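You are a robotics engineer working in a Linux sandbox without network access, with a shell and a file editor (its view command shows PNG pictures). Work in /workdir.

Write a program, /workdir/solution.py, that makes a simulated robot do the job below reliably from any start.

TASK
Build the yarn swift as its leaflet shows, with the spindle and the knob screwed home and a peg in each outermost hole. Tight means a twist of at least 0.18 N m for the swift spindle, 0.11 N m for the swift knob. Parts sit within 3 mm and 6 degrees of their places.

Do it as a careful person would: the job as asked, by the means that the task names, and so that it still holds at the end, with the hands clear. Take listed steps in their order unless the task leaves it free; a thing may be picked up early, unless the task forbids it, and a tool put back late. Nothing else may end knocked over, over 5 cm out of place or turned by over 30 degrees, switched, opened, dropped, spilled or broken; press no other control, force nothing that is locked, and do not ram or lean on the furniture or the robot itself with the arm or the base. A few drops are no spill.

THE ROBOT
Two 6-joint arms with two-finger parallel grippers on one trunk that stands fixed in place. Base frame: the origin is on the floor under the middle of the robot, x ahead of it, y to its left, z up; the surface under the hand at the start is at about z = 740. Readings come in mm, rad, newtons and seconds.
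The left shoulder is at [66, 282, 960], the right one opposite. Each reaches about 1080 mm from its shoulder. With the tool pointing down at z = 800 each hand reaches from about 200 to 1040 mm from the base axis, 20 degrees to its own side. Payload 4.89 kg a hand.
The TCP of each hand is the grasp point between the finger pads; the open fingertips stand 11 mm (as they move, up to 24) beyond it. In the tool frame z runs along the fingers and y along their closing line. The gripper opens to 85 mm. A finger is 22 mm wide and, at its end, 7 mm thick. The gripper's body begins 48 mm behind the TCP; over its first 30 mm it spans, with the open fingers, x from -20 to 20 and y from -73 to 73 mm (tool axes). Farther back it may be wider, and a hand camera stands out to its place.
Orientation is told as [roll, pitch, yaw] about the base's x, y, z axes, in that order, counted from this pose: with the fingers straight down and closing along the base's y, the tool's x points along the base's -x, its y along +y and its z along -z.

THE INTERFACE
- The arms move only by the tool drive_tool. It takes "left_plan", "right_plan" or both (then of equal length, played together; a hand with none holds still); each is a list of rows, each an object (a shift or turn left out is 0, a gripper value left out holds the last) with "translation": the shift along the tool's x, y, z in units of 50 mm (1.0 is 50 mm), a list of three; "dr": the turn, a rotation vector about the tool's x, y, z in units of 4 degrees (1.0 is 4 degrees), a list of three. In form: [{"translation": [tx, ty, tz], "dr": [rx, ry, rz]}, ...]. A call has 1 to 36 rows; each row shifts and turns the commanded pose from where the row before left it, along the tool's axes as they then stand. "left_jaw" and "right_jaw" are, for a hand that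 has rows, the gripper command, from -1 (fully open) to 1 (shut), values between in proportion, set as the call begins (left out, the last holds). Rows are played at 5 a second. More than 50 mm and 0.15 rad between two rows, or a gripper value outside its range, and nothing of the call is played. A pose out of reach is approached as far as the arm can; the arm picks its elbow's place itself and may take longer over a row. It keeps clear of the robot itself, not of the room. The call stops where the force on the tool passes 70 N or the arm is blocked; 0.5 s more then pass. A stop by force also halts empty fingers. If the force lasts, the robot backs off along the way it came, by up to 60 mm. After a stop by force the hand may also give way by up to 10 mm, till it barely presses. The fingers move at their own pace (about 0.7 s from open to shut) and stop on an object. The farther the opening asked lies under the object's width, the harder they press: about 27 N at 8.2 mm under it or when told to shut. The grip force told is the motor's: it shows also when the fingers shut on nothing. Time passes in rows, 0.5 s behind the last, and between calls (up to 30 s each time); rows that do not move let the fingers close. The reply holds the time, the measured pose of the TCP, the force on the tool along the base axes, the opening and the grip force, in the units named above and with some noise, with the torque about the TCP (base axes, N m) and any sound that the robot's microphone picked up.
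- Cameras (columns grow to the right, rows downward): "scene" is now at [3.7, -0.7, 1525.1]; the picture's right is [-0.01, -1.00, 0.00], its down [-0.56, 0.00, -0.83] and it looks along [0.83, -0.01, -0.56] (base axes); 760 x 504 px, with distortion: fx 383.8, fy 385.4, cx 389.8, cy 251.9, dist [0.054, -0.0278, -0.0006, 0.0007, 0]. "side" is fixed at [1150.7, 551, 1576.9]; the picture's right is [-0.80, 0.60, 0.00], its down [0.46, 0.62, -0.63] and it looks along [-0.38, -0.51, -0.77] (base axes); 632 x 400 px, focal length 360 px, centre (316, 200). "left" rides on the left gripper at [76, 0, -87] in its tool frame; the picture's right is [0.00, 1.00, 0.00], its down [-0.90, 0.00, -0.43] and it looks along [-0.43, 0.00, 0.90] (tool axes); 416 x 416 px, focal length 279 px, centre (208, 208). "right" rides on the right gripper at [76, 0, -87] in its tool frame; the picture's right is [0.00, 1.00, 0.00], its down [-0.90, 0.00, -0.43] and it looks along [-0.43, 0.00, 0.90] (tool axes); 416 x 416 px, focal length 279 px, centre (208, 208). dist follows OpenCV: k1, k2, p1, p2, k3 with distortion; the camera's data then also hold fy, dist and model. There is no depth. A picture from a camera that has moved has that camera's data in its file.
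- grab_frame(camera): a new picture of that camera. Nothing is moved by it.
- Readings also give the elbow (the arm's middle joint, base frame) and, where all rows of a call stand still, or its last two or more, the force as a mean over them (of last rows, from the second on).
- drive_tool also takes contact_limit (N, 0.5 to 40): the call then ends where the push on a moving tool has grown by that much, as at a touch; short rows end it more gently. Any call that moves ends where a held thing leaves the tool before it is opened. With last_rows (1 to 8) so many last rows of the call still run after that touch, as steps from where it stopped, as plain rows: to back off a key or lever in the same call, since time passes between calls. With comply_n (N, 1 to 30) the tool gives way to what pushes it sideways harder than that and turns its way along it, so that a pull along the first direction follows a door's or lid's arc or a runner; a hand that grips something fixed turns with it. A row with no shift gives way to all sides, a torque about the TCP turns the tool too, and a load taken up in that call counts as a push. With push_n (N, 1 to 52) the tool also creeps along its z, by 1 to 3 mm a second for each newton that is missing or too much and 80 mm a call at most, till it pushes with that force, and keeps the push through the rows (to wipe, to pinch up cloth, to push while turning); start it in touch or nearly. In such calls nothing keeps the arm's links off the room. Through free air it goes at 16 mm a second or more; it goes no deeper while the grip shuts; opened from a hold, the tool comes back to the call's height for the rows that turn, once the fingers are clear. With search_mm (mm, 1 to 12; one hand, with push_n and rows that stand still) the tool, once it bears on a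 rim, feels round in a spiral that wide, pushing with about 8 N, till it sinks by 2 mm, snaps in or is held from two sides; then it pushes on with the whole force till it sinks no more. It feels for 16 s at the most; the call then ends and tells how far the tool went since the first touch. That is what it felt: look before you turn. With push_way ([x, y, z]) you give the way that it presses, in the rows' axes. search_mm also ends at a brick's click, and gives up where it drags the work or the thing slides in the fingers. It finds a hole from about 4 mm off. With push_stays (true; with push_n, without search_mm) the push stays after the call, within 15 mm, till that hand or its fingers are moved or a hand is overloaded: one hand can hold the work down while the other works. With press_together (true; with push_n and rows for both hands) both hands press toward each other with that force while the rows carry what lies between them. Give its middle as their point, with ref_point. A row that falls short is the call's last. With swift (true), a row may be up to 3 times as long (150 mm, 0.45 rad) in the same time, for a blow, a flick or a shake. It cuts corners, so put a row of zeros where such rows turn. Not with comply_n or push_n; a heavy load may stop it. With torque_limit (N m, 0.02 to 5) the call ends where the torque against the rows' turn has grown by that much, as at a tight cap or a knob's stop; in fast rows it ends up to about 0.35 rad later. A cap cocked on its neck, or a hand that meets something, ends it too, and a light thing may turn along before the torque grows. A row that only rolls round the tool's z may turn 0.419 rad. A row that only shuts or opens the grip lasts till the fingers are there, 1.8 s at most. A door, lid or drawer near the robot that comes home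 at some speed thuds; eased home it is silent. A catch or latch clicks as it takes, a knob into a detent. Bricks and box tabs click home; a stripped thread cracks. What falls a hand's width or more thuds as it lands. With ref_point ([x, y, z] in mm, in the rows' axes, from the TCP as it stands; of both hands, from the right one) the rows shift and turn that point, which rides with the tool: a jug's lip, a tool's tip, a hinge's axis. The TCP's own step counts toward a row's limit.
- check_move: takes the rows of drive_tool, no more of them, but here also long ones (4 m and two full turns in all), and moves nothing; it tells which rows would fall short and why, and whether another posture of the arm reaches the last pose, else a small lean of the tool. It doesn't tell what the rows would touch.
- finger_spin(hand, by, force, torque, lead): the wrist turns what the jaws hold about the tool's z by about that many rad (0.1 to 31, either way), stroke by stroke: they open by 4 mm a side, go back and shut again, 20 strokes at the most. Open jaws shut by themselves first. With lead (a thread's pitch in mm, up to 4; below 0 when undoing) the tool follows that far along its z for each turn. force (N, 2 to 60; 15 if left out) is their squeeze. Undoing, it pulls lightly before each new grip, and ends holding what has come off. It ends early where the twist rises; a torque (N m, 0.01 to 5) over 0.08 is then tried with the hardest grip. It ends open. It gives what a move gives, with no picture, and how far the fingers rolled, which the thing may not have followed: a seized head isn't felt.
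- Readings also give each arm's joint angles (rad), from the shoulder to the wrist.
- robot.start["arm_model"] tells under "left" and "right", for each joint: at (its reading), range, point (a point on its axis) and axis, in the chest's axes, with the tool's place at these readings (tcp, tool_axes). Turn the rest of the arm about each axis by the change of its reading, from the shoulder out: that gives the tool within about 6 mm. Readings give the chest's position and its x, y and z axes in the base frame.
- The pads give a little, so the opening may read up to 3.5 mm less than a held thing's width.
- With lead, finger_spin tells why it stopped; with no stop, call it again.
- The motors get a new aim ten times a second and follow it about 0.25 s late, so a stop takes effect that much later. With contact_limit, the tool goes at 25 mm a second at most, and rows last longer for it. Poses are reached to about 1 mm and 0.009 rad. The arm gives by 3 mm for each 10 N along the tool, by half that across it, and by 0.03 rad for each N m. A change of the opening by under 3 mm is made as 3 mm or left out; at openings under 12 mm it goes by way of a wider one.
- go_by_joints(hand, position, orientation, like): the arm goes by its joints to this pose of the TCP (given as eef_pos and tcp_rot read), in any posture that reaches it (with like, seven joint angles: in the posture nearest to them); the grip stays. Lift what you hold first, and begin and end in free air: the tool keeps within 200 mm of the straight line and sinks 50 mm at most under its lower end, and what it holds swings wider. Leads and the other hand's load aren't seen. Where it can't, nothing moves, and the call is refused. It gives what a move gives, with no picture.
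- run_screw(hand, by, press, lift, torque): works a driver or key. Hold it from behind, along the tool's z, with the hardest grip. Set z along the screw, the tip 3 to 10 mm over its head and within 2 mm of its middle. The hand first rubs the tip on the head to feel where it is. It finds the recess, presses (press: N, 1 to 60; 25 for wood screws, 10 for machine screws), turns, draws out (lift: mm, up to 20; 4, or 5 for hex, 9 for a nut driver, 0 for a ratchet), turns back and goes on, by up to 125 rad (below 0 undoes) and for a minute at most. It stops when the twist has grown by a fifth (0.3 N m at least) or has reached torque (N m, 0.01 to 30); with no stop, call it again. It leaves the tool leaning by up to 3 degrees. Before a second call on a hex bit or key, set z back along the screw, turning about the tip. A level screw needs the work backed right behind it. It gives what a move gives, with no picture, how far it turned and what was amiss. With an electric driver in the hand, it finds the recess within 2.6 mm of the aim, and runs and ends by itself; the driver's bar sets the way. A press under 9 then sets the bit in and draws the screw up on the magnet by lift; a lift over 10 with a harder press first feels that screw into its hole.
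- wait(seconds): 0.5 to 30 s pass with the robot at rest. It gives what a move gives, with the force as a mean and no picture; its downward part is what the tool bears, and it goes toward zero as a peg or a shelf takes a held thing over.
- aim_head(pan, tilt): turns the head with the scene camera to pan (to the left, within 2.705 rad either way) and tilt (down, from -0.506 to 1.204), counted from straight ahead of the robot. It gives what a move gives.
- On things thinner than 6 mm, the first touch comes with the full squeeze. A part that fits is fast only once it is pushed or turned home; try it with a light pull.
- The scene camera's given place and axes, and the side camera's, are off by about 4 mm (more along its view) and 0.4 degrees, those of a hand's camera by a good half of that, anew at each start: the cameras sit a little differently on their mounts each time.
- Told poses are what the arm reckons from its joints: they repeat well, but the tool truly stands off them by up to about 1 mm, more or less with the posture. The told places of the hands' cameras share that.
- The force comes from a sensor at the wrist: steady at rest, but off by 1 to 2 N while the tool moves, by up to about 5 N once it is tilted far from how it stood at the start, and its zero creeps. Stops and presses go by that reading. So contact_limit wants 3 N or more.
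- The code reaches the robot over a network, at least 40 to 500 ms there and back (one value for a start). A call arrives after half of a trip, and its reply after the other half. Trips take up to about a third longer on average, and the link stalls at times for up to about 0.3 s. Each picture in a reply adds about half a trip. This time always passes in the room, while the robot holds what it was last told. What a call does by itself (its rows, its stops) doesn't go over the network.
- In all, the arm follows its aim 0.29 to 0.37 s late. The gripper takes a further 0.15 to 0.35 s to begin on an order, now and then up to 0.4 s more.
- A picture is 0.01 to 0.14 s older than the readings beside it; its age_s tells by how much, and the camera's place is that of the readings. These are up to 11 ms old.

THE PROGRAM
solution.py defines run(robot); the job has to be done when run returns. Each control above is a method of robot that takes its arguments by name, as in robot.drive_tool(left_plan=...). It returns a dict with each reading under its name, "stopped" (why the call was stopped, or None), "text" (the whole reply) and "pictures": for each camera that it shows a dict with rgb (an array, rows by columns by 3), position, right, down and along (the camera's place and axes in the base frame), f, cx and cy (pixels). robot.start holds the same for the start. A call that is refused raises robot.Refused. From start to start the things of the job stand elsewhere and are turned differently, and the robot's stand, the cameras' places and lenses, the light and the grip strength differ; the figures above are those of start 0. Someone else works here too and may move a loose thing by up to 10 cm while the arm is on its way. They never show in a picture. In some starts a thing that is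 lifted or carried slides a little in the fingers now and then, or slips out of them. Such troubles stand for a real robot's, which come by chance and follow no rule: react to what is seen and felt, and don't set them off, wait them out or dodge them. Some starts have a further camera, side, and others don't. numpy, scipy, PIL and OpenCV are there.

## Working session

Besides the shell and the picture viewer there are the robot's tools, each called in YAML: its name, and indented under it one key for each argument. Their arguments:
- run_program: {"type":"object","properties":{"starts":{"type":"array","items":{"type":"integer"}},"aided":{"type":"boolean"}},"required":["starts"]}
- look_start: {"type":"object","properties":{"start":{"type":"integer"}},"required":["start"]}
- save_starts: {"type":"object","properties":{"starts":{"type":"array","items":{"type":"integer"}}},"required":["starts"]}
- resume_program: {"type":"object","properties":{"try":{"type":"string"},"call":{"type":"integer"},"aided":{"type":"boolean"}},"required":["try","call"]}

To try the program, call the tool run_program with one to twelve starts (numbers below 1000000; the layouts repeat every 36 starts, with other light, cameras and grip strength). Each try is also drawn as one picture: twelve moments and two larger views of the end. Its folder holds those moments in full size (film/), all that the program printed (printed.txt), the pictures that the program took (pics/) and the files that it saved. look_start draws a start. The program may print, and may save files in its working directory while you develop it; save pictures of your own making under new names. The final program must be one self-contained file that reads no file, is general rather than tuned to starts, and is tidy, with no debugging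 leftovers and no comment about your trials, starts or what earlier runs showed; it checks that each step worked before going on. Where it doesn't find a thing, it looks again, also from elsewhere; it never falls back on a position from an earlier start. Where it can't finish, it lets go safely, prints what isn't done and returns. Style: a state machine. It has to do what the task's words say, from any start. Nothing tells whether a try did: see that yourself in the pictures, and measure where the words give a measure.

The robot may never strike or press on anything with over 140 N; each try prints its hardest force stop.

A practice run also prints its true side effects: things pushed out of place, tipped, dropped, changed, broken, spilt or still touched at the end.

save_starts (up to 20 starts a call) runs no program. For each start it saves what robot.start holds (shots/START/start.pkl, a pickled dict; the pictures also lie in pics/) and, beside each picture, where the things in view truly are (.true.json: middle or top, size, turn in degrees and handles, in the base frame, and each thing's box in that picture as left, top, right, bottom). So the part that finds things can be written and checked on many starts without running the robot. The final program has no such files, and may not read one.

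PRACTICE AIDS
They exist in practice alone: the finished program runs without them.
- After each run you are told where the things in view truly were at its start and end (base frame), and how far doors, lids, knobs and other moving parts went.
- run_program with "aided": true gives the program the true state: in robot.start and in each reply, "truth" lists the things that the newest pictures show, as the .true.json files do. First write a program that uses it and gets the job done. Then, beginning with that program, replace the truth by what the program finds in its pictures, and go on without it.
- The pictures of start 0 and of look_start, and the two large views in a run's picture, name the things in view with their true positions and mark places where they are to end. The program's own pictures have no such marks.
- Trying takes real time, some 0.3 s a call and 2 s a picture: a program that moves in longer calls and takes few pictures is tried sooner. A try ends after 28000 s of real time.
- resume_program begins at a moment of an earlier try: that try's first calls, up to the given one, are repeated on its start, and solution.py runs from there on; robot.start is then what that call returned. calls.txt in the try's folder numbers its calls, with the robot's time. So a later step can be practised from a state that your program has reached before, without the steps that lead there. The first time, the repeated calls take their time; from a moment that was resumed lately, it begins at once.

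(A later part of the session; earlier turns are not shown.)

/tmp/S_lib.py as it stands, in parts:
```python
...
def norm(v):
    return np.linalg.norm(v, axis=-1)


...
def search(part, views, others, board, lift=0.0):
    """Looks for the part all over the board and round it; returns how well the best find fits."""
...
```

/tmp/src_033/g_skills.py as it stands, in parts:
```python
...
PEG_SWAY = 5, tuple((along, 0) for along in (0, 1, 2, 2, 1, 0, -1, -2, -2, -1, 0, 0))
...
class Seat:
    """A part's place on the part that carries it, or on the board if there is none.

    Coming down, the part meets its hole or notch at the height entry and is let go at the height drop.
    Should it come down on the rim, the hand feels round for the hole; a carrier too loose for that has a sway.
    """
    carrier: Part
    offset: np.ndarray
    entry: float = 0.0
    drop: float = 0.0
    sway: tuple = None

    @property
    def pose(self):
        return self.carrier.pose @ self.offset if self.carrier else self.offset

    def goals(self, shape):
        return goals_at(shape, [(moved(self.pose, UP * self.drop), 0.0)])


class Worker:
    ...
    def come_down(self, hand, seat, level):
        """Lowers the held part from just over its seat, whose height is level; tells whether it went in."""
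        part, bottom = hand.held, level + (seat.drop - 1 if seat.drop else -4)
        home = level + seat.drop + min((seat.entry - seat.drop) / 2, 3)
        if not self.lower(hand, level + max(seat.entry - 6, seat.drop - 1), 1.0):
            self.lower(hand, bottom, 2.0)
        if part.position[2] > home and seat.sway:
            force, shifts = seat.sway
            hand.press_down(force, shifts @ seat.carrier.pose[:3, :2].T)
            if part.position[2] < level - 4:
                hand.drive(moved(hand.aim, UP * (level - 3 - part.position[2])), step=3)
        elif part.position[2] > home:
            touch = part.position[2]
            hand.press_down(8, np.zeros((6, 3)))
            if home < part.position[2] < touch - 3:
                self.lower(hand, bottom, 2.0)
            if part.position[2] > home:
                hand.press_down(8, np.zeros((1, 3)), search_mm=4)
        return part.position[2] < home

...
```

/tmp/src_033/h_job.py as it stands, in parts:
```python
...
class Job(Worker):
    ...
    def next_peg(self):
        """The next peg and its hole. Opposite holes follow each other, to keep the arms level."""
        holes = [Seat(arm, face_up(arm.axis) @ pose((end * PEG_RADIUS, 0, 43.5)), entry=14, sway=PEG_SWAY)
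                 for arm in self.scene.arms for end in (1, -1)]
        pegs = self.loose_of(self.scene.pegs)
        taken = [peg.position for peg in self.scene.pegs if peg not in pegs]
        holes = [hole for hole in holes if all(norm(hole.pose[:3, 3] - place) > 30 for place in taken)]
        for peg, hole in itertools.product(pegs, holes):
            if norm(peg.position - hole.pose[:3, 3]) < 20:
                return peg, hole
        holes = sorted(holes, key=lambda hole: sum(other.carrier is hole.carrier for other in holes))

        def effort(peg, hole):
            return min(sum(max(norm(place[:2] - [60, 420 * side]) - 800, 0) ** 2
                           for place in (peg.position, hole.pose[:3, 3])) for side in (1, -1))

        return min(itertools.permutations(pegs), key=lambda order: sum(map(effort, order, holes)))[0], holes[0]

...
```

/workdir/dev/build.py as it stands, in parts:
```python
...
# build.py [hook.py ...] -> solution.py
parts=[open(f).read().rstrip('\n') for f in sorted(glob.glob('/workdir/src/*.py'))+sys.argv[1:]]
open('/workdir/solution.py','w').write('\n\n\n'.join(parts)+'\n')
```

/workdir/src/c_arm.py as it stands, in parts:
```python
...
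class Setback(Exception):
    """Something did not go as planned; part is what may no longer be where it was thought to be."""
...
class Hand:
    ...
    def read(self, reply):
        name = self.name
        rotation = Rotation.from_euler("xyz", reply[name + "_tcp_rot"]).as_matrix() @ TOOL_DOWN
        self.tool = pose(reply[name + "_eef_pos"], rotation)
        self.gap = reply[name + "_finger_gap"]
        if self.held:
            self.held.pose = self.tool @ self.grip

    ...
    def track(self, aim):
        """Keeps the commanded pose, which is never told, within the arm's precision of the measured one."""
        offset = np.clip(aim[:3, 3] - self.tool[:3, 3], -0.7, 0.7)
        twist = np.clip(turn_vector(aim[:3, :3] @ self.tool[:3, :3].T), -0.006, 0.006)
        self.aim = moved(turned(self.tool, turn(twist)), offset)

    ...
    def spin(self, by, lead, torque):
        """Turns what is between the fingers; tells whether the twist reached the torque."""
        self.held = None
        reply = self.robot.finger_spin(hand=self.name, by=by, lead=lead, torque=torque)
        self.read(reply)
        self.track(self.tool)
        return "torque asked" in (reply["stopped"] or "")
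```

```bash
cd /workdir && for r in 026_start54 027_start76 027_start93 032_start131; do echo "-- $r"; awk '/== PEGS/{p=1} p' runs/$r/trace.txt | grep -A5 -E "came down True 2\.[5-9]" | cut -c1-170; done
python - <<'EOF'
import glob,re,collections,numpy as np
# the same margin for the other parts
R=collections.defaultdict(list)
for f in sorted(glob.glob('/workdir/runs/0[23][24678]_start*/trace.txt')):
    name=f.split('/')[3]
    if name[:3] not in ('024','026','027','028','032'): continue
    st=None
    for l in open(f):
        m=re.search(r'== (\w+)',l)
        if m: st=m.group(1)
        m=re.search(r'came down (\w+) (-?[\d.]+)',l)
        if m: R[st,m.group(1)].append(float(m.group(2)))
for k,v in sorted(R.items()): print(k,len(v),np.sort(v)[:3],np.median(v),np.sort(v)[-5:])
EOF
```

```text
-- 026_start54
[c363 v108 t1037 cpu68]   came down True 2.7
[c369 v110 t1047 cpu68]   swift 0.89 [804.5 -84.6 758.1] tilt0.0 yaw150.9  | truth-est [-0.5  0.6 -0.1] tilt0 yaw-29.0 armyaw149.7
[c369 v110 t1047 cpu68]  height_in_seat peg -0.2  | truth-est [-0.5  0.6 -0.5] tilt0 yaw-77.0
[c369 v110 t1047 cpu68] == PEGS
[c373 v112 t1056 cpu69]  located peg [ 845.3 -348.   806.5] tilt0.0 yaw-19.1  | truth-est [-0.3  1.  -0.5] tilt0 yaw-89.0
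[c373 v112 t1056 cpu70]  pick peg right lean0 cost0.0 open30 grip [ 0.   0.  22.8] goal [ 726.3 -218.3  856.6] tilt0.0 yaw-15.3
-- 027_start76
[c354 v110 t1087 cpu69]   came down True 2.7
[c360 v112 t1098 cpu70]   swift 0.81 [745.9  -6.6 758.1] tilt0.0 yaw91.3  | truth-est [-0.9 -0.4 -0.1] tilt0 yaw-90.0 armyaw90.9
[c360 v112 t1098 cpu70]  height_in_seat peg -0.5  | truth-est [-1.  -0.8 -0.5] tilt0 yaw-53.0
[c360 v112 t1098 cpu70] == PEGS
[c364 v114 t1107 cpu70]  located peg [ 799.2 -270.5  806.5] tilt0.0 yaw-154.1  | truth-est [-0.2 -0.5 -0.5] tilt0 yaw-89.0
[c364 v114 t1107 cpu72]  pick peg right lean0 cost0.0 open30 grip [ 0.   0.  22.8] goal [ 748.3 -161.6  856.6] tilt0.0 yaw-149.1
-- 027_start93
[c806 v217 t1653 cpu86]   came down True 2.5
[c814 v219 t1667 cpu87]   swift 0.78 [735.2 131.9 758. ] tilt0.0 yaw-150.5  | truth-est [-0.2  0.1  0. ] tilt0 yaw-151.0 armyaw-150.7
[c814 v219 t1667 cpu87]  height_in_seat peg 0.0  | truth-est [-1.  -0.2 -0.6] tilt0 yaw-64.0
[c814 v219 t1667 cpu87] == PEGS
[c819 v221 t1683 cpu88]  located peg [ 837.4 -164.7  806.5] tilt0.0 yaw-82.9  | truth-est [-1.4  0.7 -0.5] tilt0 yaw-90.0
[c819 v221 t1683 cpu89]  pick peg right lean0 cost0.0 open30 grip [ 0.   0.  12.8] goal [600.   56.2 856.5] tilt0.0 yaw-60.7
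-- 032_start131
[c390 v114 t1198 cpu121]   came down True 2.9
[c396 v116 t1208 cpu121]   swift 0.83 [770.9  34.  758. ] tilt0.0 yaw43.9  | truth-est [0.1 0.  0. ] tilt180 yaw-46.0 armyaw43.9
[c396 v116 t1208 cpu121]  height_in_seat peg -0.5  | truth-est [-0.5  0.3 -0.4] tilt0 yaw-72.0
[c396 v116 t1208 cpu121] == INSPECT
[c402 v119 t1222 cpu122]   swift 0.90 [771.  34. 758.] tilt0.0 yaw43.9  | truth-est [0. 0. 0.] tilt180 yaw-46.0 armyaw43.8
[c421 v127 t1249 cpu123]   swift 0.75 [771.1  34.4 757.7] tilt0.0 yaw43.9  | truth-est [-0.1 -0.4  0.3] tilt180 yaw-46.0 armyaw43.9
('CROSS_FOOT', 'False') 62 [6.2 6.7 7.5] 9.05 [17.6 17.7 17.7 17.9 18. ]
('CROSS_FOOT', 'True') 61 [-0.2 -0.1 -0.1] 2.2 [7.2 7.5 8.2 8.5 8.6]
('KNOB', 'True') 58 [-0.7 -0.5 -0.3] 0.4 [0.9 0.9 0.9 1.  1.5]
('LOWER_ARM', 'True') 58 [-1.  -0.7 -0.5] 0.0 [0.2 0.2 0.8 1.5 2.3]
('LOWER_WASHER', 'False') 3 [34.6 34.8 35.4] 34.8 [34.6 34.8 35.4]
('LOWER_WASHER', 'True') 58 [-1.5 -1.4 -1.4] -0.2 [0.1 0.2 0.2 0.2 0.3]
('PEGS', 'False') 9 [3.7 3.9 4. ] 8.0 [8.  8.1 9.2 9.2 9.3]
('PEGS', 'True') 230 [-6.1 -5.9 -5.8] -3.8 [-0.2  2.5  2.7  2.7  2.9]
('SPINDLE', 'True') 60 [-4.5 -2.  -2. ] -1.0 [0.5 0.6 0.7 0.8 1. ]
('UPPER_ARM', 'True') 58 [-1.4 -1.3 -1.1] 1.9 [2.6 2.7 2.8 2.8 2.9]
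('UPPER_WASHER', 'True') 58 [-1.9 -0.8 -0.8] -0.2 [0.2 0.2 0.2 0.3 0.4]
```

```bash
cd /workdir && python - <<'EOF'
import glob,re
for f in sorted(glob.glob('/workdir/runs/0[23][24678]_start*/trace.txt')):
    name=f.split('/')[3]
    if name[:3] not in ('024','026','027','028','032'): continue
    st=None; v=[]
    for l in open(f):
        m=re.search(r'== (\w+)',l)
        if m: st=m.group(1)
        m=re.search(r'came down (\w+) (-?[\d.]+)',l)
        if m and st=='CROSS_FOOT': v.append(m.group(1)[0]+m.group(2))
    if len(v)!=1 or float(v[0][1:])>5: print(name,' '.join(v))
EOF
python - <<'EOF'
def rep(f,a,b):
    f='/workdir/src/'+f; s=open(f).read(); assert s.count(a)==1,(f,a); open(f,'w').write(s.replace(a,b))
rep('g_skills.py',"""    Should it come down on the rim, the hand feels round for the hole; a carrier too loose for that has a sway.
""","""    Should it come down on the rim, which may sink by give, the hand feels round for the hole; a carrier too
    loose for that has a sway.
""")
rep('g_skills.py',"""    drop: float = 0.0
    sway: tuple = None
""","""    drop: float = 0.0
    give: float = 0.0
    sway: tuple = None
""")
rep('g_skills.py',"home = level + seat.drop + min((seat.entry - seat.drop) / 2, 3)","home = level + seat.drop + min((seat.entry - seat.give - seat.drop) / 2, 3)")
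rep('h_job.py',"entry=14, sway=PEG_SWAY)","entry=14, give=13, sway=PEG_SWAY)")
rep('c_arm.py',"""        self.track(self.tool)
        return "torque asked" in (reply["stopped"] or "")""","""        self.track(self.tool)
        stop = reply["stopped"] or ""
        if "blocked" in stop:
            raise Setback(f"the {self.name} arm was stopped: {stop}")
        return "torque asked" in stop""")
EOF
python dev/build.py && awk 'length>120' solution.py | wc -l && diff /tmp/solution_033.py solution.py; python -m pyflakes solution.py 2>&1 | head
```

```text
024_start14 T7.2
024_start5 T7.5
024_start6 T8.5
024_start8 T7.1
024_start9 T8.6 T8.2 T2.8
026_start67 F6.2 F6.7 F9.1 F8.6 T3.2
027_start87 F8.2 T2.2
027_start93 F9.1 F8.9 F8.9 F14.2 F8.5 F17.9 F8.4 F17.7 F12.4 F8.5 F17.7 F18.0 F17.1 F8.8 F8.5 F8.8 F15.1 F15.3 F8.7 F14.0 F8.6 F17.4 F17.6 F15.4 F8.5 F17.4 F9.8 F9.8 F9.0 F8.9 F8.6 F8.9 F8.6 F9.0 F8.4 F17.2 F17.2 F8.0 F7.7 F16.8 F7.5 F10.3 T-0.1
028_start104 F9.0 F8.8 F9.1 F9.1 F9.0 F15.6 F10.4 F11.6 F16.7 F10.7 F8.7 F17.4 F14.4 F9.0 T2.2
028_start113 
032_start113 F7.9 T0.9
032_start128 T5.8
032_start131 T5.9
0
361c361
<                  (self.end, self.end + 1.15 * inward, 4), (self.end + inward, self.wrist, 3),
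---
>                  (self.end, self.end + 1.15 * inward, 4), (self.end + inward - 30 * self.link, self.wrist, 4),
364c364
<         return np.stack(middles, -2) + self.shoulder, np.array([62.0] * 6 + [48.0] * 7 + [62.0] * 2 + [48.0] * 8)
---
>         return np.stack(middles, -2) + self.shoulder, np.repeat([62.0, 56.0, 79.0, 48.0], [6, 7, 2, 9])
482c482,485
<         return "torque asked" in (reply["stopped"] or "")
---
>         stop = reply["stopped"] or ""
>         if "blocked" in stop:
>             raise Setback(f"the {self.name} arm was stopped: {stop}")
>         return "torque asked" in stop
1561c1564,1565
<     Should it come down on the rim, the hand feels round for the hole; a carrier too loose for that has a sway.
---
>     Should it come down on the rim, which may sink by give, the hand feels round for the hole; a carrier too
>     loose for that has a sway.
1566a1571
>     give: float = 0.0
1925c1930
<         home = level + seat.drop + min((seat.entry - seat.drop) / 2, 3)
---
>         home = level + seat.drop + min((seat.entry - seat.give - seat.drop) / 2, 3)
2213c2218
<         holes = [Seat(arm, face_up(arm.axis) @ pose((end * PEG_RADIUS, 0, 43.5)), entry=14, sway=PEG_SWAY)
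---
>         holes = [Seat(arm, face_up(arm.axis) @ pose((end * PEG_RADIUS, 0, 43.5)), entry=14, give=13, sway=PEG_SWAY)
python3.13: No module named pyflakes
```

run_program:
  starts: [294,295,315,299,298,289,301,312,296,303,309,320]

```text
start 294: the program ran to its end; ended at 1163 s after 410 calls; force stops 0; side effects: none; picture: runs/036_start294/film.png
truly, at the start (base frame, mm): swift foot middle [833.0, -8.0, 758.0], turned 137.0 degrees; cross foot middle [841.0, -192.0, 758.0], turned 1.0 degrees; nylon washer middle [694.0, 208.0, 753.0], turned -35.0 degrees; nylon washer middle [912.0, 260.0, 753.0], turned 19.0 degrees; swift arm middle [835.0, 318.0, 757.0], turned 1.0 degrees; swift arm middle [834.0, 393.0, 757.0], turned 1.0 degrees; yarn peg middle [791.0, -272.0, 806.0], turned -89.0 degrees; yarn peg middle [841.0, -272.0, 806.0], turned -89.0 degrees; yarn peg middle [891.0, -271.0, 806.0], turned -89.0 degrees; yarn peg middle [941.0, -270.0, 806.0], turned -89.0 degrees; swift spindle middle [691.0, 15.0, 764.0], turned 90.0 degrees; swift knob middle [701.0, 99.0, 760.0], turned -91.0 degrees; yarn swift project board middle [838.0, 63.0, 744.0], turned -89.0 degrees
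truly, at the end (base frame, mm): swift foot middle [848.0, 101.0, 758.0], turned 120.0 degrees; cross foot middle [848.0, 101.0, 758.0], turned 31.0 degrees; nylon washer middle [849.0, 101.0, 801.0], turned -46.0 degrees; nylon washer middle [848.0, 101.0, 825.0], turned 10.0 degrees; swift arm middle [848.0, 101.0, 813.0], turned -61.0 degrees; swift arm middle [848.0, 101.0, 813.0], turned 29.0 degrees; yarn peg middle [983.0, 176.0, 856.0], turned -59.0 degrees; yarn peg middle [772.0, 236.0, 856.0], turned -53.0 degrees; yarn peg middle [924.0, -35.0, 856.0], turned -72.0 degrees; yarn peg middle [713.0, 25.0, 856.0], turned -60.0 degrees; swift spindle middle [848.0, 101.0, 796.0], turned 74.0 degrees; swift knob middle [848.0, 101.0, 841.0], turned -86.0 degrees
The yarn swift is built.

start 295: the program ran to its end; ended at 1289 s after 452 calls; force stops 0; side effects: none; picture: runs/036_start295/film.png
truly, at the start (base frame, mm): swift foot middle [795.0, 170.0, 758.0], turned -90.0 degrees; cross foot middle [785.0, -85.0, 758.0], turned 0.0 degrees; nylon washer middle [620.0, 290.0, 753.0], turned -169.0 degrees; nylon washer middle [942.0, 180.0, 753.0], turned 64.0 degrees; swift arm middle [785.0, 425.0, 757.0], turned 0.0 degrees; swift arm middle [785.0, 500.0, 757.0], turned 0.0 degrees; yarn peg middle [735.0, -165.0, 806.0], turned -90.0 degrees; yarn peg middle [785.0, -165.0, 806.0], turned -90.0 degrees; yarn peg middle [835.0, -165.0, 806.0], turned -90.0 degrees; yarn peg middle [885.0, -165.0, 806.0], turned -90.0 degrees; swift spindle middle [792.0, 18.0, 764.0], turned 1.0 degrees; swift knob middle [716.0, 193.0, 760.0], turned -47.0 degrees; peg holder middle [785.0, -165.0, 760.0], turned -90.0 degrees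; yarn swift project board middle [785.0, 170.0, 744.0], turned -90.0 degrees
truly, at the end (base frame, mm): swift foot middle [816.0, 188.0, 758.0], turned -46.0 degrees; cross foot middle [816.0, 188.0, 758.0], turned 45.0 degrees; nylon washer middle [816.0, 188.0, 801.0], turned -179.0 degrees; nylon washer middle [816.0, 189.0, 825.0], turned 60.0 degrees; swift arm middle [816.0, 189.0, 813.0], turned -45.0 degrees; swift arm middle [816.0, 189.0, 813.0], turned 45.0 degrees; yarn peg middle [926.0, 298.0, 856.0], turned -62.0 degrees; yarn peg middle [707.0, 298.0, 856.0], turned -54.0 degrees; yarn peg middle [926.0, 79.0, 856.0], turned -61.0 degrees; yarn peg middle [706.0, 79.0, 856.0], turned -72.0 degrees; swift spindle middle [816.0, 188.0, 796.0], turned 19.0 degrees; swift knob middle [816.0, 188.0, 841.0], turned -30.0 degrees
The yarn swift is built.

start 315: the program ran to its end; ended at 1487 s after 509 calls; force stops 0; side effects: none; picture: runs/036_start315/film.png
truly, at the start (base frame, mm): swift foot middle [820.0, 170.0, 758.0], turned -5.0 degrees; cross foot middle [835.0, -135.0, 758.0], turned 0.0 degrees; nylon washer middle [785.0, 521.0, 744.0], turned -1.0 degrees; nylon washer middle [900.0, 66.0, 753.0], turned -44.0 degrees; swift arm middle [835.0, 375.0, 757.0], turned 0.0 degrees; swift arm middle [835.0, 450.0, 757.0], turned 0.0 degrees; yarn peg middle [785.0, -215.0, 806.0], turned -90.0 degrees; yarn peg middle [835.0, -215.0, 806.0], turned -90.0 degrees; yarn peg middle [885.0, -215.0, 806.0], turned -90.0 degrees; yarn peg middle [935.0, -215.0, 806.0], turned -90.0 degrees; swift spindle middle [708.0, -269.0, 755.0], turned 115.0 degrees; swift knob middle [706.0, 38.0, 760.0], turned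 7.0 degrees; yarn swift project board middle [835.0, 120.0, 744.0], turned -90.0 degrees; peg holder middle [835.0, -215.0, 760.0], turned -90.0 degrees
truly, at the end (base frame, mm): swift foot middle [785.0, 144.0, 758.0], turned 15.0 degrees; cross foot middle [785.0, 144.0, 758.0], turned -75.0 degrees; nylon washer middle [785.0, 144.0, 825.0], turned -27.0 degrees; nylon washer middle [785.0, 144.0, 801.0], turned -49.0 degrees; swift arm middle [785.0, 145.0, 813.0], turned 15.0 degrees; swift arm middle [785.0, 144.0, 813.0], turned -75.0 degrees; yarn peg middle [935.0, 185.0, 856.0], turned -58.0 degrees; yarn peg middle [635.0, 104.0, 856.0], turned -57.0 degrees; yarn peg middle [825.0, -5.0, 856.0], turned -81.0 degrees; yarn peg middle [745.0, 294.0, 856.0], turned -56.0 degrees; swift spindle middle [785.0, 144.0, 796.0], turned 68.0 degrees; swift knob middle [785.0, 144.0, 841.0], turned -113.0 degrees
Setback while trying to lay the cross foot into it: the cross foot slipped out of the fingers
Setback while trying to put on the upper arm: the arm slipped out of the fingers
Setback while trying to put on the upper arm: the arm is not where it was
The yarn swift is built.

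start 299: the program ran to its end; ended at 1199 s after 431 calls; force stops 0; side effects: none; picture: runs/036_start299/film.png
truly, at the start (base frame, mm): swift foot middle [876.0, -6.0, 758.0], turned -89.0 degrees; cross foot middle [844.0, -229.0, 758.0], turned 2.0 degrees; nylon washer middle [678.0, 118.0, 753.0], turned 82.0 degrees; nylon washer middle [955.0, 13.0, 753.0], turned -35.0 degrees; swift arm middle [829.0, 281.0, 757.0], turned 2.0 degrees; swift arm middle [827.0, 356.0, 757.0], turned 2.0 degrees; yarn peg middle [796.0, -310.0, 806.0], turned -88.0 degrees; yarn peg middle [846.0, -309.0, 806.0], turned -88.0 degrees; yarn peg middle [896.0, -308.0, 806.0], turned -88.0 degrees; yarn peg middle [946.0, -306.0, 806.0], turned -88.0 degrees; swift spindle middle [745.0, 30.0, 764.0], turned -115.0 degrees; swift knob middle [722.0, -108.0, 760.0], turned -171.0 degrees; peg holder middle [846.0, -309.0, 760.0], turned -88.0 degrees
truly, at the end (base frame, mm): swift foot middle [782.0, 65.0, 758.0], turned -73.0 degrees; cross foot middle [782.0, 65.0, 758.0], turned 17.0 degrees; nylon washer middle [782.0, 65.0, 801.0], turned 85.0 degrees; nylon washer middle [782.0, 65.0, 825.0], turned -37.0 degrees; swift arm middle [782.0, 65.0, 813.0], turned -74.0 degrees; swift arm middle [782.0, 65.0, 813.0], turned 16.0 degrees; yarn peg middle [738.0, 213.0, 856.0], turned -50.0 degrees; yarn peg middle [826.0, -84.0, 856.0], turned -71.0 degrees; yarn peg middle [930.0, 109.0, 856.0], turned -67.0 degrees; yarn peg middle [633.0, 21.0, 856.0], turned -57.0 degrees; swift spindle middle [782.0, 65.0, 796.0], turned -19.0 degrees; swift knob middle [782.0, 65.0, 841.0], turned -145.0 degrees
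The yarn swift is built.

start 298: the program ran to its end; ended at 1395 s after 451 calls; force stops 0; side effects: none; picture: runs/036_start298/film.png
truly, at the start (base frame, mm): swift foot middle [668.0, 71.0, 758.0], turned 93.0 degrees; cross foot middle [787.0, -239.0, 758.0], turned 1.0 degrees; nylon washer middle [749.0, 409.0, 749.0], turned 95.0 degrees; nylon washer middle [934.0, -83.0, 753.0], turned -23.0 degrees; swift arm middle [808.0, 244.0, 757.0], turned -173.0 degrees; swift arm middle [781.0, 346.0, 757.0], turned 1.0 degrees; yarn peg middle [737.0, -320.0, 806.0], turned -89.0 degrees; yarn peg middle [787.0, -319.0, 806.0], turned -89.0 degrees; yarn peg middle [837.0, -319.0, 806.0], turned -89.0 degrees; yarn peg middle [887.0, -318.0, 806.0], turned -89.0 degrees; swift spindle middle [897.0, -360.0, 764.0], turned 1.0 degrees; swift knob middle [807.0, -145.0, 760.0], turned 55.0 degrees; peg holder middle [787.0, -319.0, 760.0], turned -89.0 degrees; yarn swift project board middle [784.0, 16.0, 744.0], turned -89.0 degrees
truly, at the end (base frame, mm): swift foot middle [715.0, 44.0, 758.0], turned 135.0 degrees; cross foot middle [716.0, 44.0, 758.0], turned 46.0 degrees; nylon washer middle [715.0, 44.0, 825.0], turned 59.0 degrees; nylon washer middle [716.0, 44.0, 801.0], turned -9.0 degrees; swift arm middle [715.0, 44.0, 813.0], turned 135.0 degrees; swift arm middle [715.0, 44.0, 813.0], turned 45.0 degrees; yarn peg middle [605.0, -66.0, 856.0], turned -61.0 degrees; yarn peg middle [825.0, 153.0, 856.0], turned -59.0 degrees; yarn peg middle [606.0, 153.0, 856.0], turned -52.0 degrees; yarn peg middle [825.0, -66.0, 856.0], turned -72.0 degrees; swift spindle middle [715.0, 44.0, 796.0], turned 51.0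 degrees; swift knob middle [715.0, 44.0, 841.0], turned 59.0 degrees; peg holder middle [788.0, -319.0, 760.0], turned -90.0 degrees
Setback while trying to lay down the swift foot: the swift foot is not where it was
The yarn swift is built.

start 289: the program ran to its end; ended at 1332 s after 442 calls; force stops 0; side effects: none; picture: runs/036_start289/film.png
truly, at the start (base frame, mm): swift foot middle [732.0, 108.0, 758.0], turned 179.0 degrees; cross foot middle [799.0, -175.0, 758.0], turned 2.0 degrees; nylon washer middle [705.0, 230.0, 753.0], turned -24.0 degrees; nylon washer middle [867.0, 229.0, 753.0], turned -180.0 degrees; swift arm middle [780.0, 334.0, 757.0], turned 2.0 degrees; swift arm middle [778.0, 409.0, 757.0], turned 2.0 degrees; yarn peg middle [752.0, -257.0, 806.0], turned -88.0 degrees; yarn peg middle [802.0, -255.0, 806.0], turned -88.0 degrees; yarn peg middle [851.0, -253.0, 806.0], turned -88.0 degrees; yarn peg middle [901.0, -252.0, 806.0], turned -88.0 degrees; swift spindle middle [830.0, -73.0, 764.0], turned 176.0 degrees; swift knob middle [594.0, -75.0, 755.0], turned -84.0 degrees; peg holder middle [802.0, -255.0, 760.0], turned -88.0 degrees; yarn swift project board middle [789.0, 80.0, 744.0], turned -88.0 degrees
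truly, at the end (base frame, mm): swift foot middle [737.0, 66.0, 758.0], turned 165.0 degrees; cross foot middle [737.0, 66.0, 758.0], turned 75.0 degrees; nylon washer middle [737.0, 66.0, 801.0], turned -46.0 degrees; nylon washer middle [737.0, 66.0, 825.0], turned 172.0 degrees; swift arm middle [737.0, 66.0, 813.0], turned -15.0 degrees; swift arm middle [737.0, 66.0, 813.0], turned -105.0 degrees; yarn peg middle [887.0, 26.0, 856.0], turned -65.0 degrees; yarn peg middle [587.0, 105.0, 856.0], turned -51.0 degrees; yarn peg middle [776.0, 216.0, 856.0], turned -57.0 degrees; yarn peg middle [697.0, -84.0, 856.0], turned -70.0 degrees; swift spindle middle [737.0, 66.0, 796.0], turned -93.0 degrees; swift knob middle [737.0, 66.0, 841.0], turned 67.0 degrees; peg holder middle [802.0, -255.0, 760.0], turned -88.0 degrees
The yarn swift is built.

start 301: the program ran to its end; ended at 1163 s after 413 calls; force stops 0; side effects: none; picture: runs/036_start301/film.png
truly, at the start (base frame, mm): swift foot middle [801.0, 169.0, 758.0], turned 153.0 degrees; cross foot middle [786.0, 17.0, 758.0], turned 1.0 degrees; nylon washer middle [765.0, 460.0, 753.0], turned -163.0 degrees; nylon washer middle [954.0, 139.0, 753.0], turned -53.0 degrees; swift arm middle [775.0, 527.0, 757.0], turned 1.0 degrees; swift arm middle [773.0, 602.0, 757.0], turned 1.0 degrees; yarn peg middle [737.0, -64.0, 806.0], turned -89.0 degrees; yarn peg middle [787.0, -63.0, 806.0], turned -89.0 degrees; yarn peg middle [837.0, -62.0, 806.0], turned -89.0 degrees; yarn peg middle [887.0, -61.0, 806.0], turned -89.0 degrees; swift spindle middle [587.0, 198.0, 754.0], turned 123.0 degrees; swift knob middle [736.0, 331.0, 760.0], turned 11.0 degrees; yarn swift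 project board middle [780.0, 272.0, 744.0], turned -89.0 degrees; peg holder middle [787.0, -63.0, 760.0], turned -89.0 degrees
truly, at the end (base frame, mm): swift foot middle [741.0, 210.0, 758.0], turned 136.0 degrees; cross foot middle [741.0, 211.0, 758.0], turned 46.0 degrees; nylon washer middle [741.0, 210.0, 825.0], turned -177.0 degrees; nylon washer middle [741.0, 210.0, 801.0], turned -47.0 degrees; swift arm middle [742.0, 211.0, 813.0], turned -44.0 degrees; swift arm middle [742.0, 211.0, 813.0], turned 46.0 degrees; yarn peg middle [629.0, 318.0, 856.0], turned -55.0 degrees; yarn peg middle [854.0, 104.0, 856.0], turned -73.0 degrees; yarn peg middle [849.0, 323.0, 856.0], turned -64.0 degrees; yarn peg middle [634.0, 99.0, 856.0], turned -69.0 degrees; swift spindle middle [741.0, 210.0, 796.0], turned -76.0 degrees; swift knob middle [741.0, 210.0, 841.0], turned 6.0 degrees; yarn swift project board middle [781.0, 272.0, 744.0], turned -89.0 degrees
The yarn swift is built.

start 312: the program ran to its end; ended at 1287 s after 419 calls; force stops 0; side effects: none; picture: runs/036_start312/film.png
truly, at the start (base frame, mm): swift foot middle [826.0, 100.0, 758.0], turned -41.0 degrees; cross foot middle [782.0, -87.0, 758.0], turned -1.0 degrees; nylon washer middle [659.0, 165.0, 753.0], turned -63.0 degrees; nylon washer middle [860.0, 250.0, 753.0], turned -139.0 degrees; swift arm middle [788.0, 423.0, 757.0], turned -1.0 degrees; swift arm middle [788.0, 498.0, 757.0], turned -1.0 degrees; yarn peg middle [731.0, -166.0, 806.0], turned -91.0 degrees; yarn peg middle [781.0, -167.0, 806.0], turned -91.0 degrees; yarn peg middle [831.0, -167.0, 806.0], turned -91.0 degrees; yarn peg middle [881.0, -168.0, 806.0],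 turned -91.0 degrees; swift spindle middle [917.0, -219.0, 754.0], turned -18.0 degrees; swift knob middle [678.0, 62.0, 760.0], turned 19.0 degrees; peg holder middle [781.0, -167.0, 760.0], turned -91.0 degrees; yarn swift project board middle [785.0, 168.0, 744.0], turned -91.0 degrees
truly, at the end (base frame, mm): swift foot middle [814.0, 99.0, 758.0], turned -46.0 degrees; cross foot middle [814.0, 99.0, 758.0], turned 44.0 degrees; nylon washer middle [814.0, 100.0, 801.0], turned -69.0 degrees; nylon washer middle [813.0, 100.0, 825.0], turned -154.0 degrees; swift arm middle [814.0, 99.0, 813.0], turned -46.0 degrees; swift arm middle [814.0, 99.0, 813.0], turned 44.0 degrees; yarn peg middle [925.0, 208.0, 856.0], turned -65.0 degrees; yarn peg middle [703.0, -9.0, 856.0], turned -84.0 degrees; yarn peg middle [706.0, 210.0, 856.0], turned -64.0 degrees; yarn peg middle [922.0, -11.0, 856.0], turned -90.0 degrees; swift spindle middle [814.0, 99.0, 796.0], turned 78.0 degrees; swift knob middle [814.0, 99.0, 841.0], turned 25.0 degrees
The yarn swift is built.

start 296: the program ran to its end; ended at 1257 s after 421 calls; force stops 0; side effects: none; picture: runs/036_start296/film.png
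truly, at the start (base frame, mm): swift foot middle [872.0, -23.0, 758.0], turned -153.0 degrees; cross foot middle [845.0, -246.0, 758.0], turned 2.0 degrees; nylon washer middle [734.0, 90.0, 753.0], turned 160.0 degrees; nylon washer middle [892.0, 160.0, 753.0], turned 117.0 degrees; swift arm middle [826.0, 264.0, 757.0], turned 2.0 degrees; swift arm middle [823.0, 339.0, 757.0], turned 2.0 degrees; yarn peg middle [798.0, -328.0, 806.0], turned -88.0 degrees; yarn peg middle [848.0, -326.0, 806.0], turned -88.0 degrees; yarn peg middle [898.0, -324.0, 806.0], turned -88.0 degrees; yarn peg middle [948.0, -322.0, 806.0], turned -88.0 degrees; swift spindle middle [900.0, -422.0, 754.0], turned -106.0 degrees; swift knob middle [672.0, -36.0, 760.0], turned -145.0 degrees; peg holder middle [848.0, -326.0, 760.0], turned -88.0 degrees
truly, at the end (base frame, mm): swift foot middle [768.0, -31.0, 758.0], turned -134.0 degrees; cross foot middle [768.0, -31.0, 758.0], turned -43.0 degrees; nylon washer middle [768.0, -31.0, 801.0], turned 149.0 degrees; nylon washer middle [767.0, -30.0, 825.0], turned 99.0 degrees; swift arm middle [768.0, -30.0, 813.0], turned 47.0 degrees; swift arm middle [768.0, -30.0, 813.0], turned -43.0 degrees; yarn peg middle [655.0, 75.0, 856.0], turned -48.0 degrees; yarn peg middle [881.0, -136.0, 856.0], turned -79.0 degrees; yarn peg middle [874.0, 83.0, 856.0], turned -66.0 degrees; yarn peg middle [662.0, -143.0, 856.0], turned -76.0 degrees; swift spindle middle [768.0, -31.0, 796.0], turned -143.0 degrees; swift knob middle [768.0, -31.0, 841.0], turned -154.0 degrees
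The yarn swift is built.

start 303: the program ran to its end; ended at 1579 s after 580 calls; force stops 0; side effects: none; picture: runs/036_start303/film.png
truly, at the start (base frame, mm): swift foot middle [784.0, 127.0, 758.0], turned 172.0 degrees; cross foot middle [850.0, -188.0, 758.0], turned 0.0 degrees; nylon washer middle [659.0, 55.0, 750.0], turned -13.0 degrees; nylon washer middle [953.0, 17.0, 753.0], turned 76.0 degrees; swift arm middle [816.0, 315.0, 757.0], turned 175.0 degrees; swift arm middle [847.0, 397.0, 757.0], turned 0.0 degrees; yarn peg middle [801.0, -268.0, 806.0], turned -90.0 degrees; yarn peg middle [851.0, -268.0, 806.0], turned -90.0 degrees; yarn peg middle [901.0, -267.0, 806.0], turned -90.0 degrees; yarn peg middle [951.0, -267.0, 806.0], turned -90.0 degrees; swift spindle middle [923.0, -331.0, 754.0], turned -79.0 degrees; swift knob middle [744.0, 17.0, 760.0], turned -116.0 degrees; peg holder middle [851.0, -268.0, 760.0], turned -90.0 degrees; yarn swift project board middle [849.0, 67.0, 744.0], turned -90.0 degrees
truly, at the end (base frame, mm): swift foot middle [811.0, 129.0, 758.0], turned 179.0 degrees; cross foot middle [811.0, 129.0, 758.0], turned 89.0 degrees; nylon washer middle [811.0, 129.0, 825.0], turned 88.0 degrees; swift arm middle [811.0, 128.0, 813.0], turned 179.0 degrees; swift arm middle [811.0, 128.0, 813.0], turned -91.0 degrees; yarn peg middle [813.0, 283.0, 856.0], turned -59.0 degrees; yarn peg middle [966.0, 126.0, 856.0], turned -16.0 degrees; yarn peg middle [656.0, 131.0, 856.0], turned -46.0 degrees; yarn peg middle [808.0, -27.0, 856.0], turned -70.0 degrees; swift spindle middle [811.0, 129.0, 796.0], turned 118.0 degrees; swift knob middle [811.0, 129.0, 841.0], turned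 -113.0 degrees
Setback while trying to stand the spindle in the feet: the spindle slipped out of the fingers
Setback while trying to put on the lower arm: the arm is not where it was
Setback while trying to stand a peg in each outermost hole: the peg slipped out of the fingers
The yarn swift is built.

start 309: the program ran to its end; ended at 1238 s after 437 calls; force stops 0; side effects: none; picture: runs/036_start309/film.png
truly, at the start (base frame, mm): swift foot middle [789.0, 121.0, 758.0], turned 171.0 degrees; cross foot middle [785.0, -85.0, 758.0], turned 0.0 degrees; nylon washer middle [666.0, 8.0, 753.0], turned -42.0 degrees; nylon washer middle [938.0, 310.0, 753.0], turned -132.0 degrees; swift arm middle [775.0, 417.0, 757.0], turned -174.0 degrees; swift arm middle [785.0, 500.0, 757.0], turned 0.0 degrees; yarn peg middle [735.0, -165.0, 806.0], turned -90.0 degrees; yarn peg middle [785.0, -165.0, 806.0], turned -90.0 degrees; yarn peg middle [835.0, -165.0, 806.0], turned -90.0 degrees; yarn peg middle [885.0, -165.0, 806.0], turned -90.0 degrees; swift spindle middle [680.0, -269.0, 755.0], turned 59.0 degrees; swift knob middle [736.0, 262.0, 760.0], turned -38.0 degrees; yarn swift project board middle [785.0, 170.0, 744.0], turned -90.0 degrees; peg holder middle [785.0, -165.0, 760.0], turned -90.0 degrees
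truly, at the end (base frame, mm): swift foot middle [739.0, 129.0, 758.0], turned -150.0 degrees; cross foot middle [739.0, 128.0, 758.0], turned -60.0 degrees; nylon washer middle [740.0, 128.0, 801.0], turned -29.0 degrees; nylon washer middle [739.0, 128.0, 825.0], turned -144.0 degrees; swift arm middle [739.0, 129.0, 813.0], turned -149.0 degrees; swift arm middle [739.0, 128.0, 813.0], turned -59.0 degrees; yarn peg middle [873.0, 208.0, 856.0], turned -67.0 degrees; yarn peg middle [660.0, 261.0, 856.0], turned -51.0 degrees; yarn peg middle [606.0, 49.0, 856.0], turned -67.0 degrees; yarn peg middle [819.0, -5.0, 856.0], turned -83.0 degrees; swift spindle middle [739.0, 129.0, 796.0], turned 6.0 degrees; swift knob middle [739.0, 129.0, 841.0], turned -42.0 degrees
Setback while trying to put on the upper washer: the washer is not where it was
The yarn swift is built.

start 320: the program ran to its end; ended at 1327 s after 463 calls; force stops 0; side effects: none; picture: runs/036_start320/film.png
truly, at the start (base frame, mm): swift foot middle [821.0, 101.0, 758.0], turned 76.0 degrees; cross foot middle [789.0, -178.0, 758.0], turned 0.0 degrees; nylon washer middle [604.0, 2.0, 751.0], turned 51.0 degrees; nylon washer middle [910.0, 166.0, 753.0], turned -173.0 degrees; swift arm middle [792.0, 332.0, 757.0], turned 0.0 degrees; swift arm middle [793.0, 407.0, 757.0], turned 0.0 degrees; yarn peg middle [738.0, -258.0, 806.0], turned -90.0 degrees; yarn peg middle [788.0, -258.0, 806.0], turned -90.0 degrees; yarn peg middle [838.0, -259.0, 806.0], turned -90.0 degrees; yarn peg middle [888.0, -259.0, 806.0], turned -90.0 degrees; swift spindle middle [691.0, -92.0, 763.0], turned -7.0 degrees; swift knob middle [622.0, 140.0, 760.0], turned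 -164.0 degrees; peg holder middle [788.0, -258.0, 760.0], turned -90.0 degrees; yarn swift project board middle [791.0, 77.0, 744.0], turned -90.0 degrees
truly, at the end (base frame, mm): swift foot middle [763.0, 157.0, 758.0], turned 45.0 degrees; cross foot middle [763.0, 157.0, 758.0], turned -45.0 degrees; nylon washer middle [763.0, 157.0, 801.0], turned 69.0 degrees; nylon washer middle [763.0, 157.0, 825.0], turned -174.0 degrees; swift arm middle [763.0, 157.0, 813.0], turned 46.0 degrees; swift arm middle [763.0, 157.0, 813.0], turned -44.0 degrees; yarn peg middle [872.0, 268.0, 856.0], turned -55.0 degrees; yarn peg middle [654.0, 46.0, 856.0], turned -69.0 degrees; yarn peg middle [652.0, 265.0, 856.0], turned -81.0 degrees; yarn peg middle [874.0, 48.0, 856.0], turned -70.0 degrees; swift spindle middle [763.0, 157.0, 796.0], turned -35.0 degrees; swift knob middle [763.0, 157.0, 841.0], turned -158.0 degrees; peg holder middle [789.0, -257.0, 760.0], turned -90.0 degrees
Setback while trying to stand a peg in each outermost hole: the peg does not sit right
The yarn swift is built.
```

```bash
cd /workdir && python - <<'EOF'
import numpy as np
E={294:((848,101),120,31,(-61,29),[(983,176),(772,236),(924,-35),(713,25)]),
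295:((816,188),-46,45,(-45,45),[(926,298),(707,298),(926,79),(706,79)]),
315:((785,144),15,-75,(15,-75),[(935,185),(635,104),(825,-5),(745,294)]),
299:((782,65),-73,17,(-74,16),[(738,213),(826,-84),(930,109),(633,21)]),
298:((715,44),135,46,(135,45),[(605,-66),(825,153),(606,153),(825,-66)]),
289:((737,66),165,75,(-15,-105),[(887,26),(587,105),(776,216),(697,-84)]),
301:((741,210),136,46,(-44,46),[(629,318),(854,104),(849,323),(634,99)]),
312:((814,99),-46,44,(-46,44),[(925,208),(703,-9),(706,210),(922,-11)]),
296:((768,-31),-134,-43,(47,-43),[(655,75),(881,-136),(874,83),(662,-143)]),
303:((811,129),179,89,(179,-91),[(813,283),(966,126),(656,131),(808,-27)]),
309:((739,129),-150,-60,(-149,-59),[(873,208),(660,261),(606,49),(819,-5)]),
320:((763,157),45,-45,(46,-44),[(872,268),(654,46),(652,265),(874,48)])}
w=lambda a,p:(a+p/2)%p-p/2
for s,(c,f,x,a,P) in E.items():
    print(s,'peg radii',np.linalg.norm(np.array(P)-c,axis=1).round(1),'cross',w(x-f-90,180),'arms vs feet',w(a[0]-f,180),w(a[1]-x,180))
import cv2,glob
calls=[l.split() for l in open('runs/036_start320/calls.txt')]
grabs=[c for c in calls if c[3]=='grab_frame']
fs=sorted(glob.glob('runs/036_start320/pics/*.png'),key=lambda f:int(f.split('/')[-1].split('_')[0]))
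fs=[f for f in fs if not f.split('/')[-1].startswith('000')]
t0=[float(c[1]) for c in calls if c[3]=='finger_spin'][-1]
sel=[(f,g) for f,g in zip(fs,grabs) if float(g[1])>t0+25]
print(len(sel))
ims=[]
for f,g in sel[:48]:
    im=cv2.resize(cv2.imread(f),(240,240),interpolation=cv2.INTER_AREA); cv2.putText(im,f"{f.split('/')[-1][:-4]} t{g[1]}",(4,14),0,0.45,(0,255,255),1); ims.append(im)
while len(ims)%8: ims.append(ims[0]*0)
cv2.imwrite('view/m.png',np.vstack([np.hstack(ims[i:i+8]) for i in range(0,len(ims),8)]))
EOF
```

```text
294 peg radii [154.4 154.9 155.8 154.9] cross 1.0 arms vs feet -1.0 -2.0
295 peg radii [155.6 154.9 154.9 154.9] cross 1.0 arms vs feet 1.0 0.0
315 peg radii [155.5 155.2 154.3 155.2] cross 0.0 arms vs feet 0.0 0.0
299 peg radii [154.4 155.4 154.4 155.4] cross 0.0 arms vs feet -1.0 -1.0
298 peg radii [155.6 154.9 154.1 155.6] cross 1.0 arms vs feet 0.0 -1.0
289 peg radii [155.2 155.  155.  155.2] cross 0.0 arms vs feet 0.0 0.0
301 peg radii [155.6 154.9 156.3 154.2] cross 0.0 arms vs feet 0.0 0.0
312 peg radii [155.6 154.9 154.9 154.2] cross 0.0 arms vs feet 0.0 0.0
296 peg radii [154.9 154.3 155.7 154.2] cross 1.0 arms vs feet 1.0 0.0
303 peg radii [154. 155. 155. 156.] cross 0.0 arms vs feet 0.0 0.0
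309 peg radii [155.6 153.8 155.2 156.1] cross 0.0 arms vs feet 1.0 1.0
320 peg radii [155.6 155.6 154.9 155.6] cross 0.0 arms vs feet 1.0 1.0
56
```

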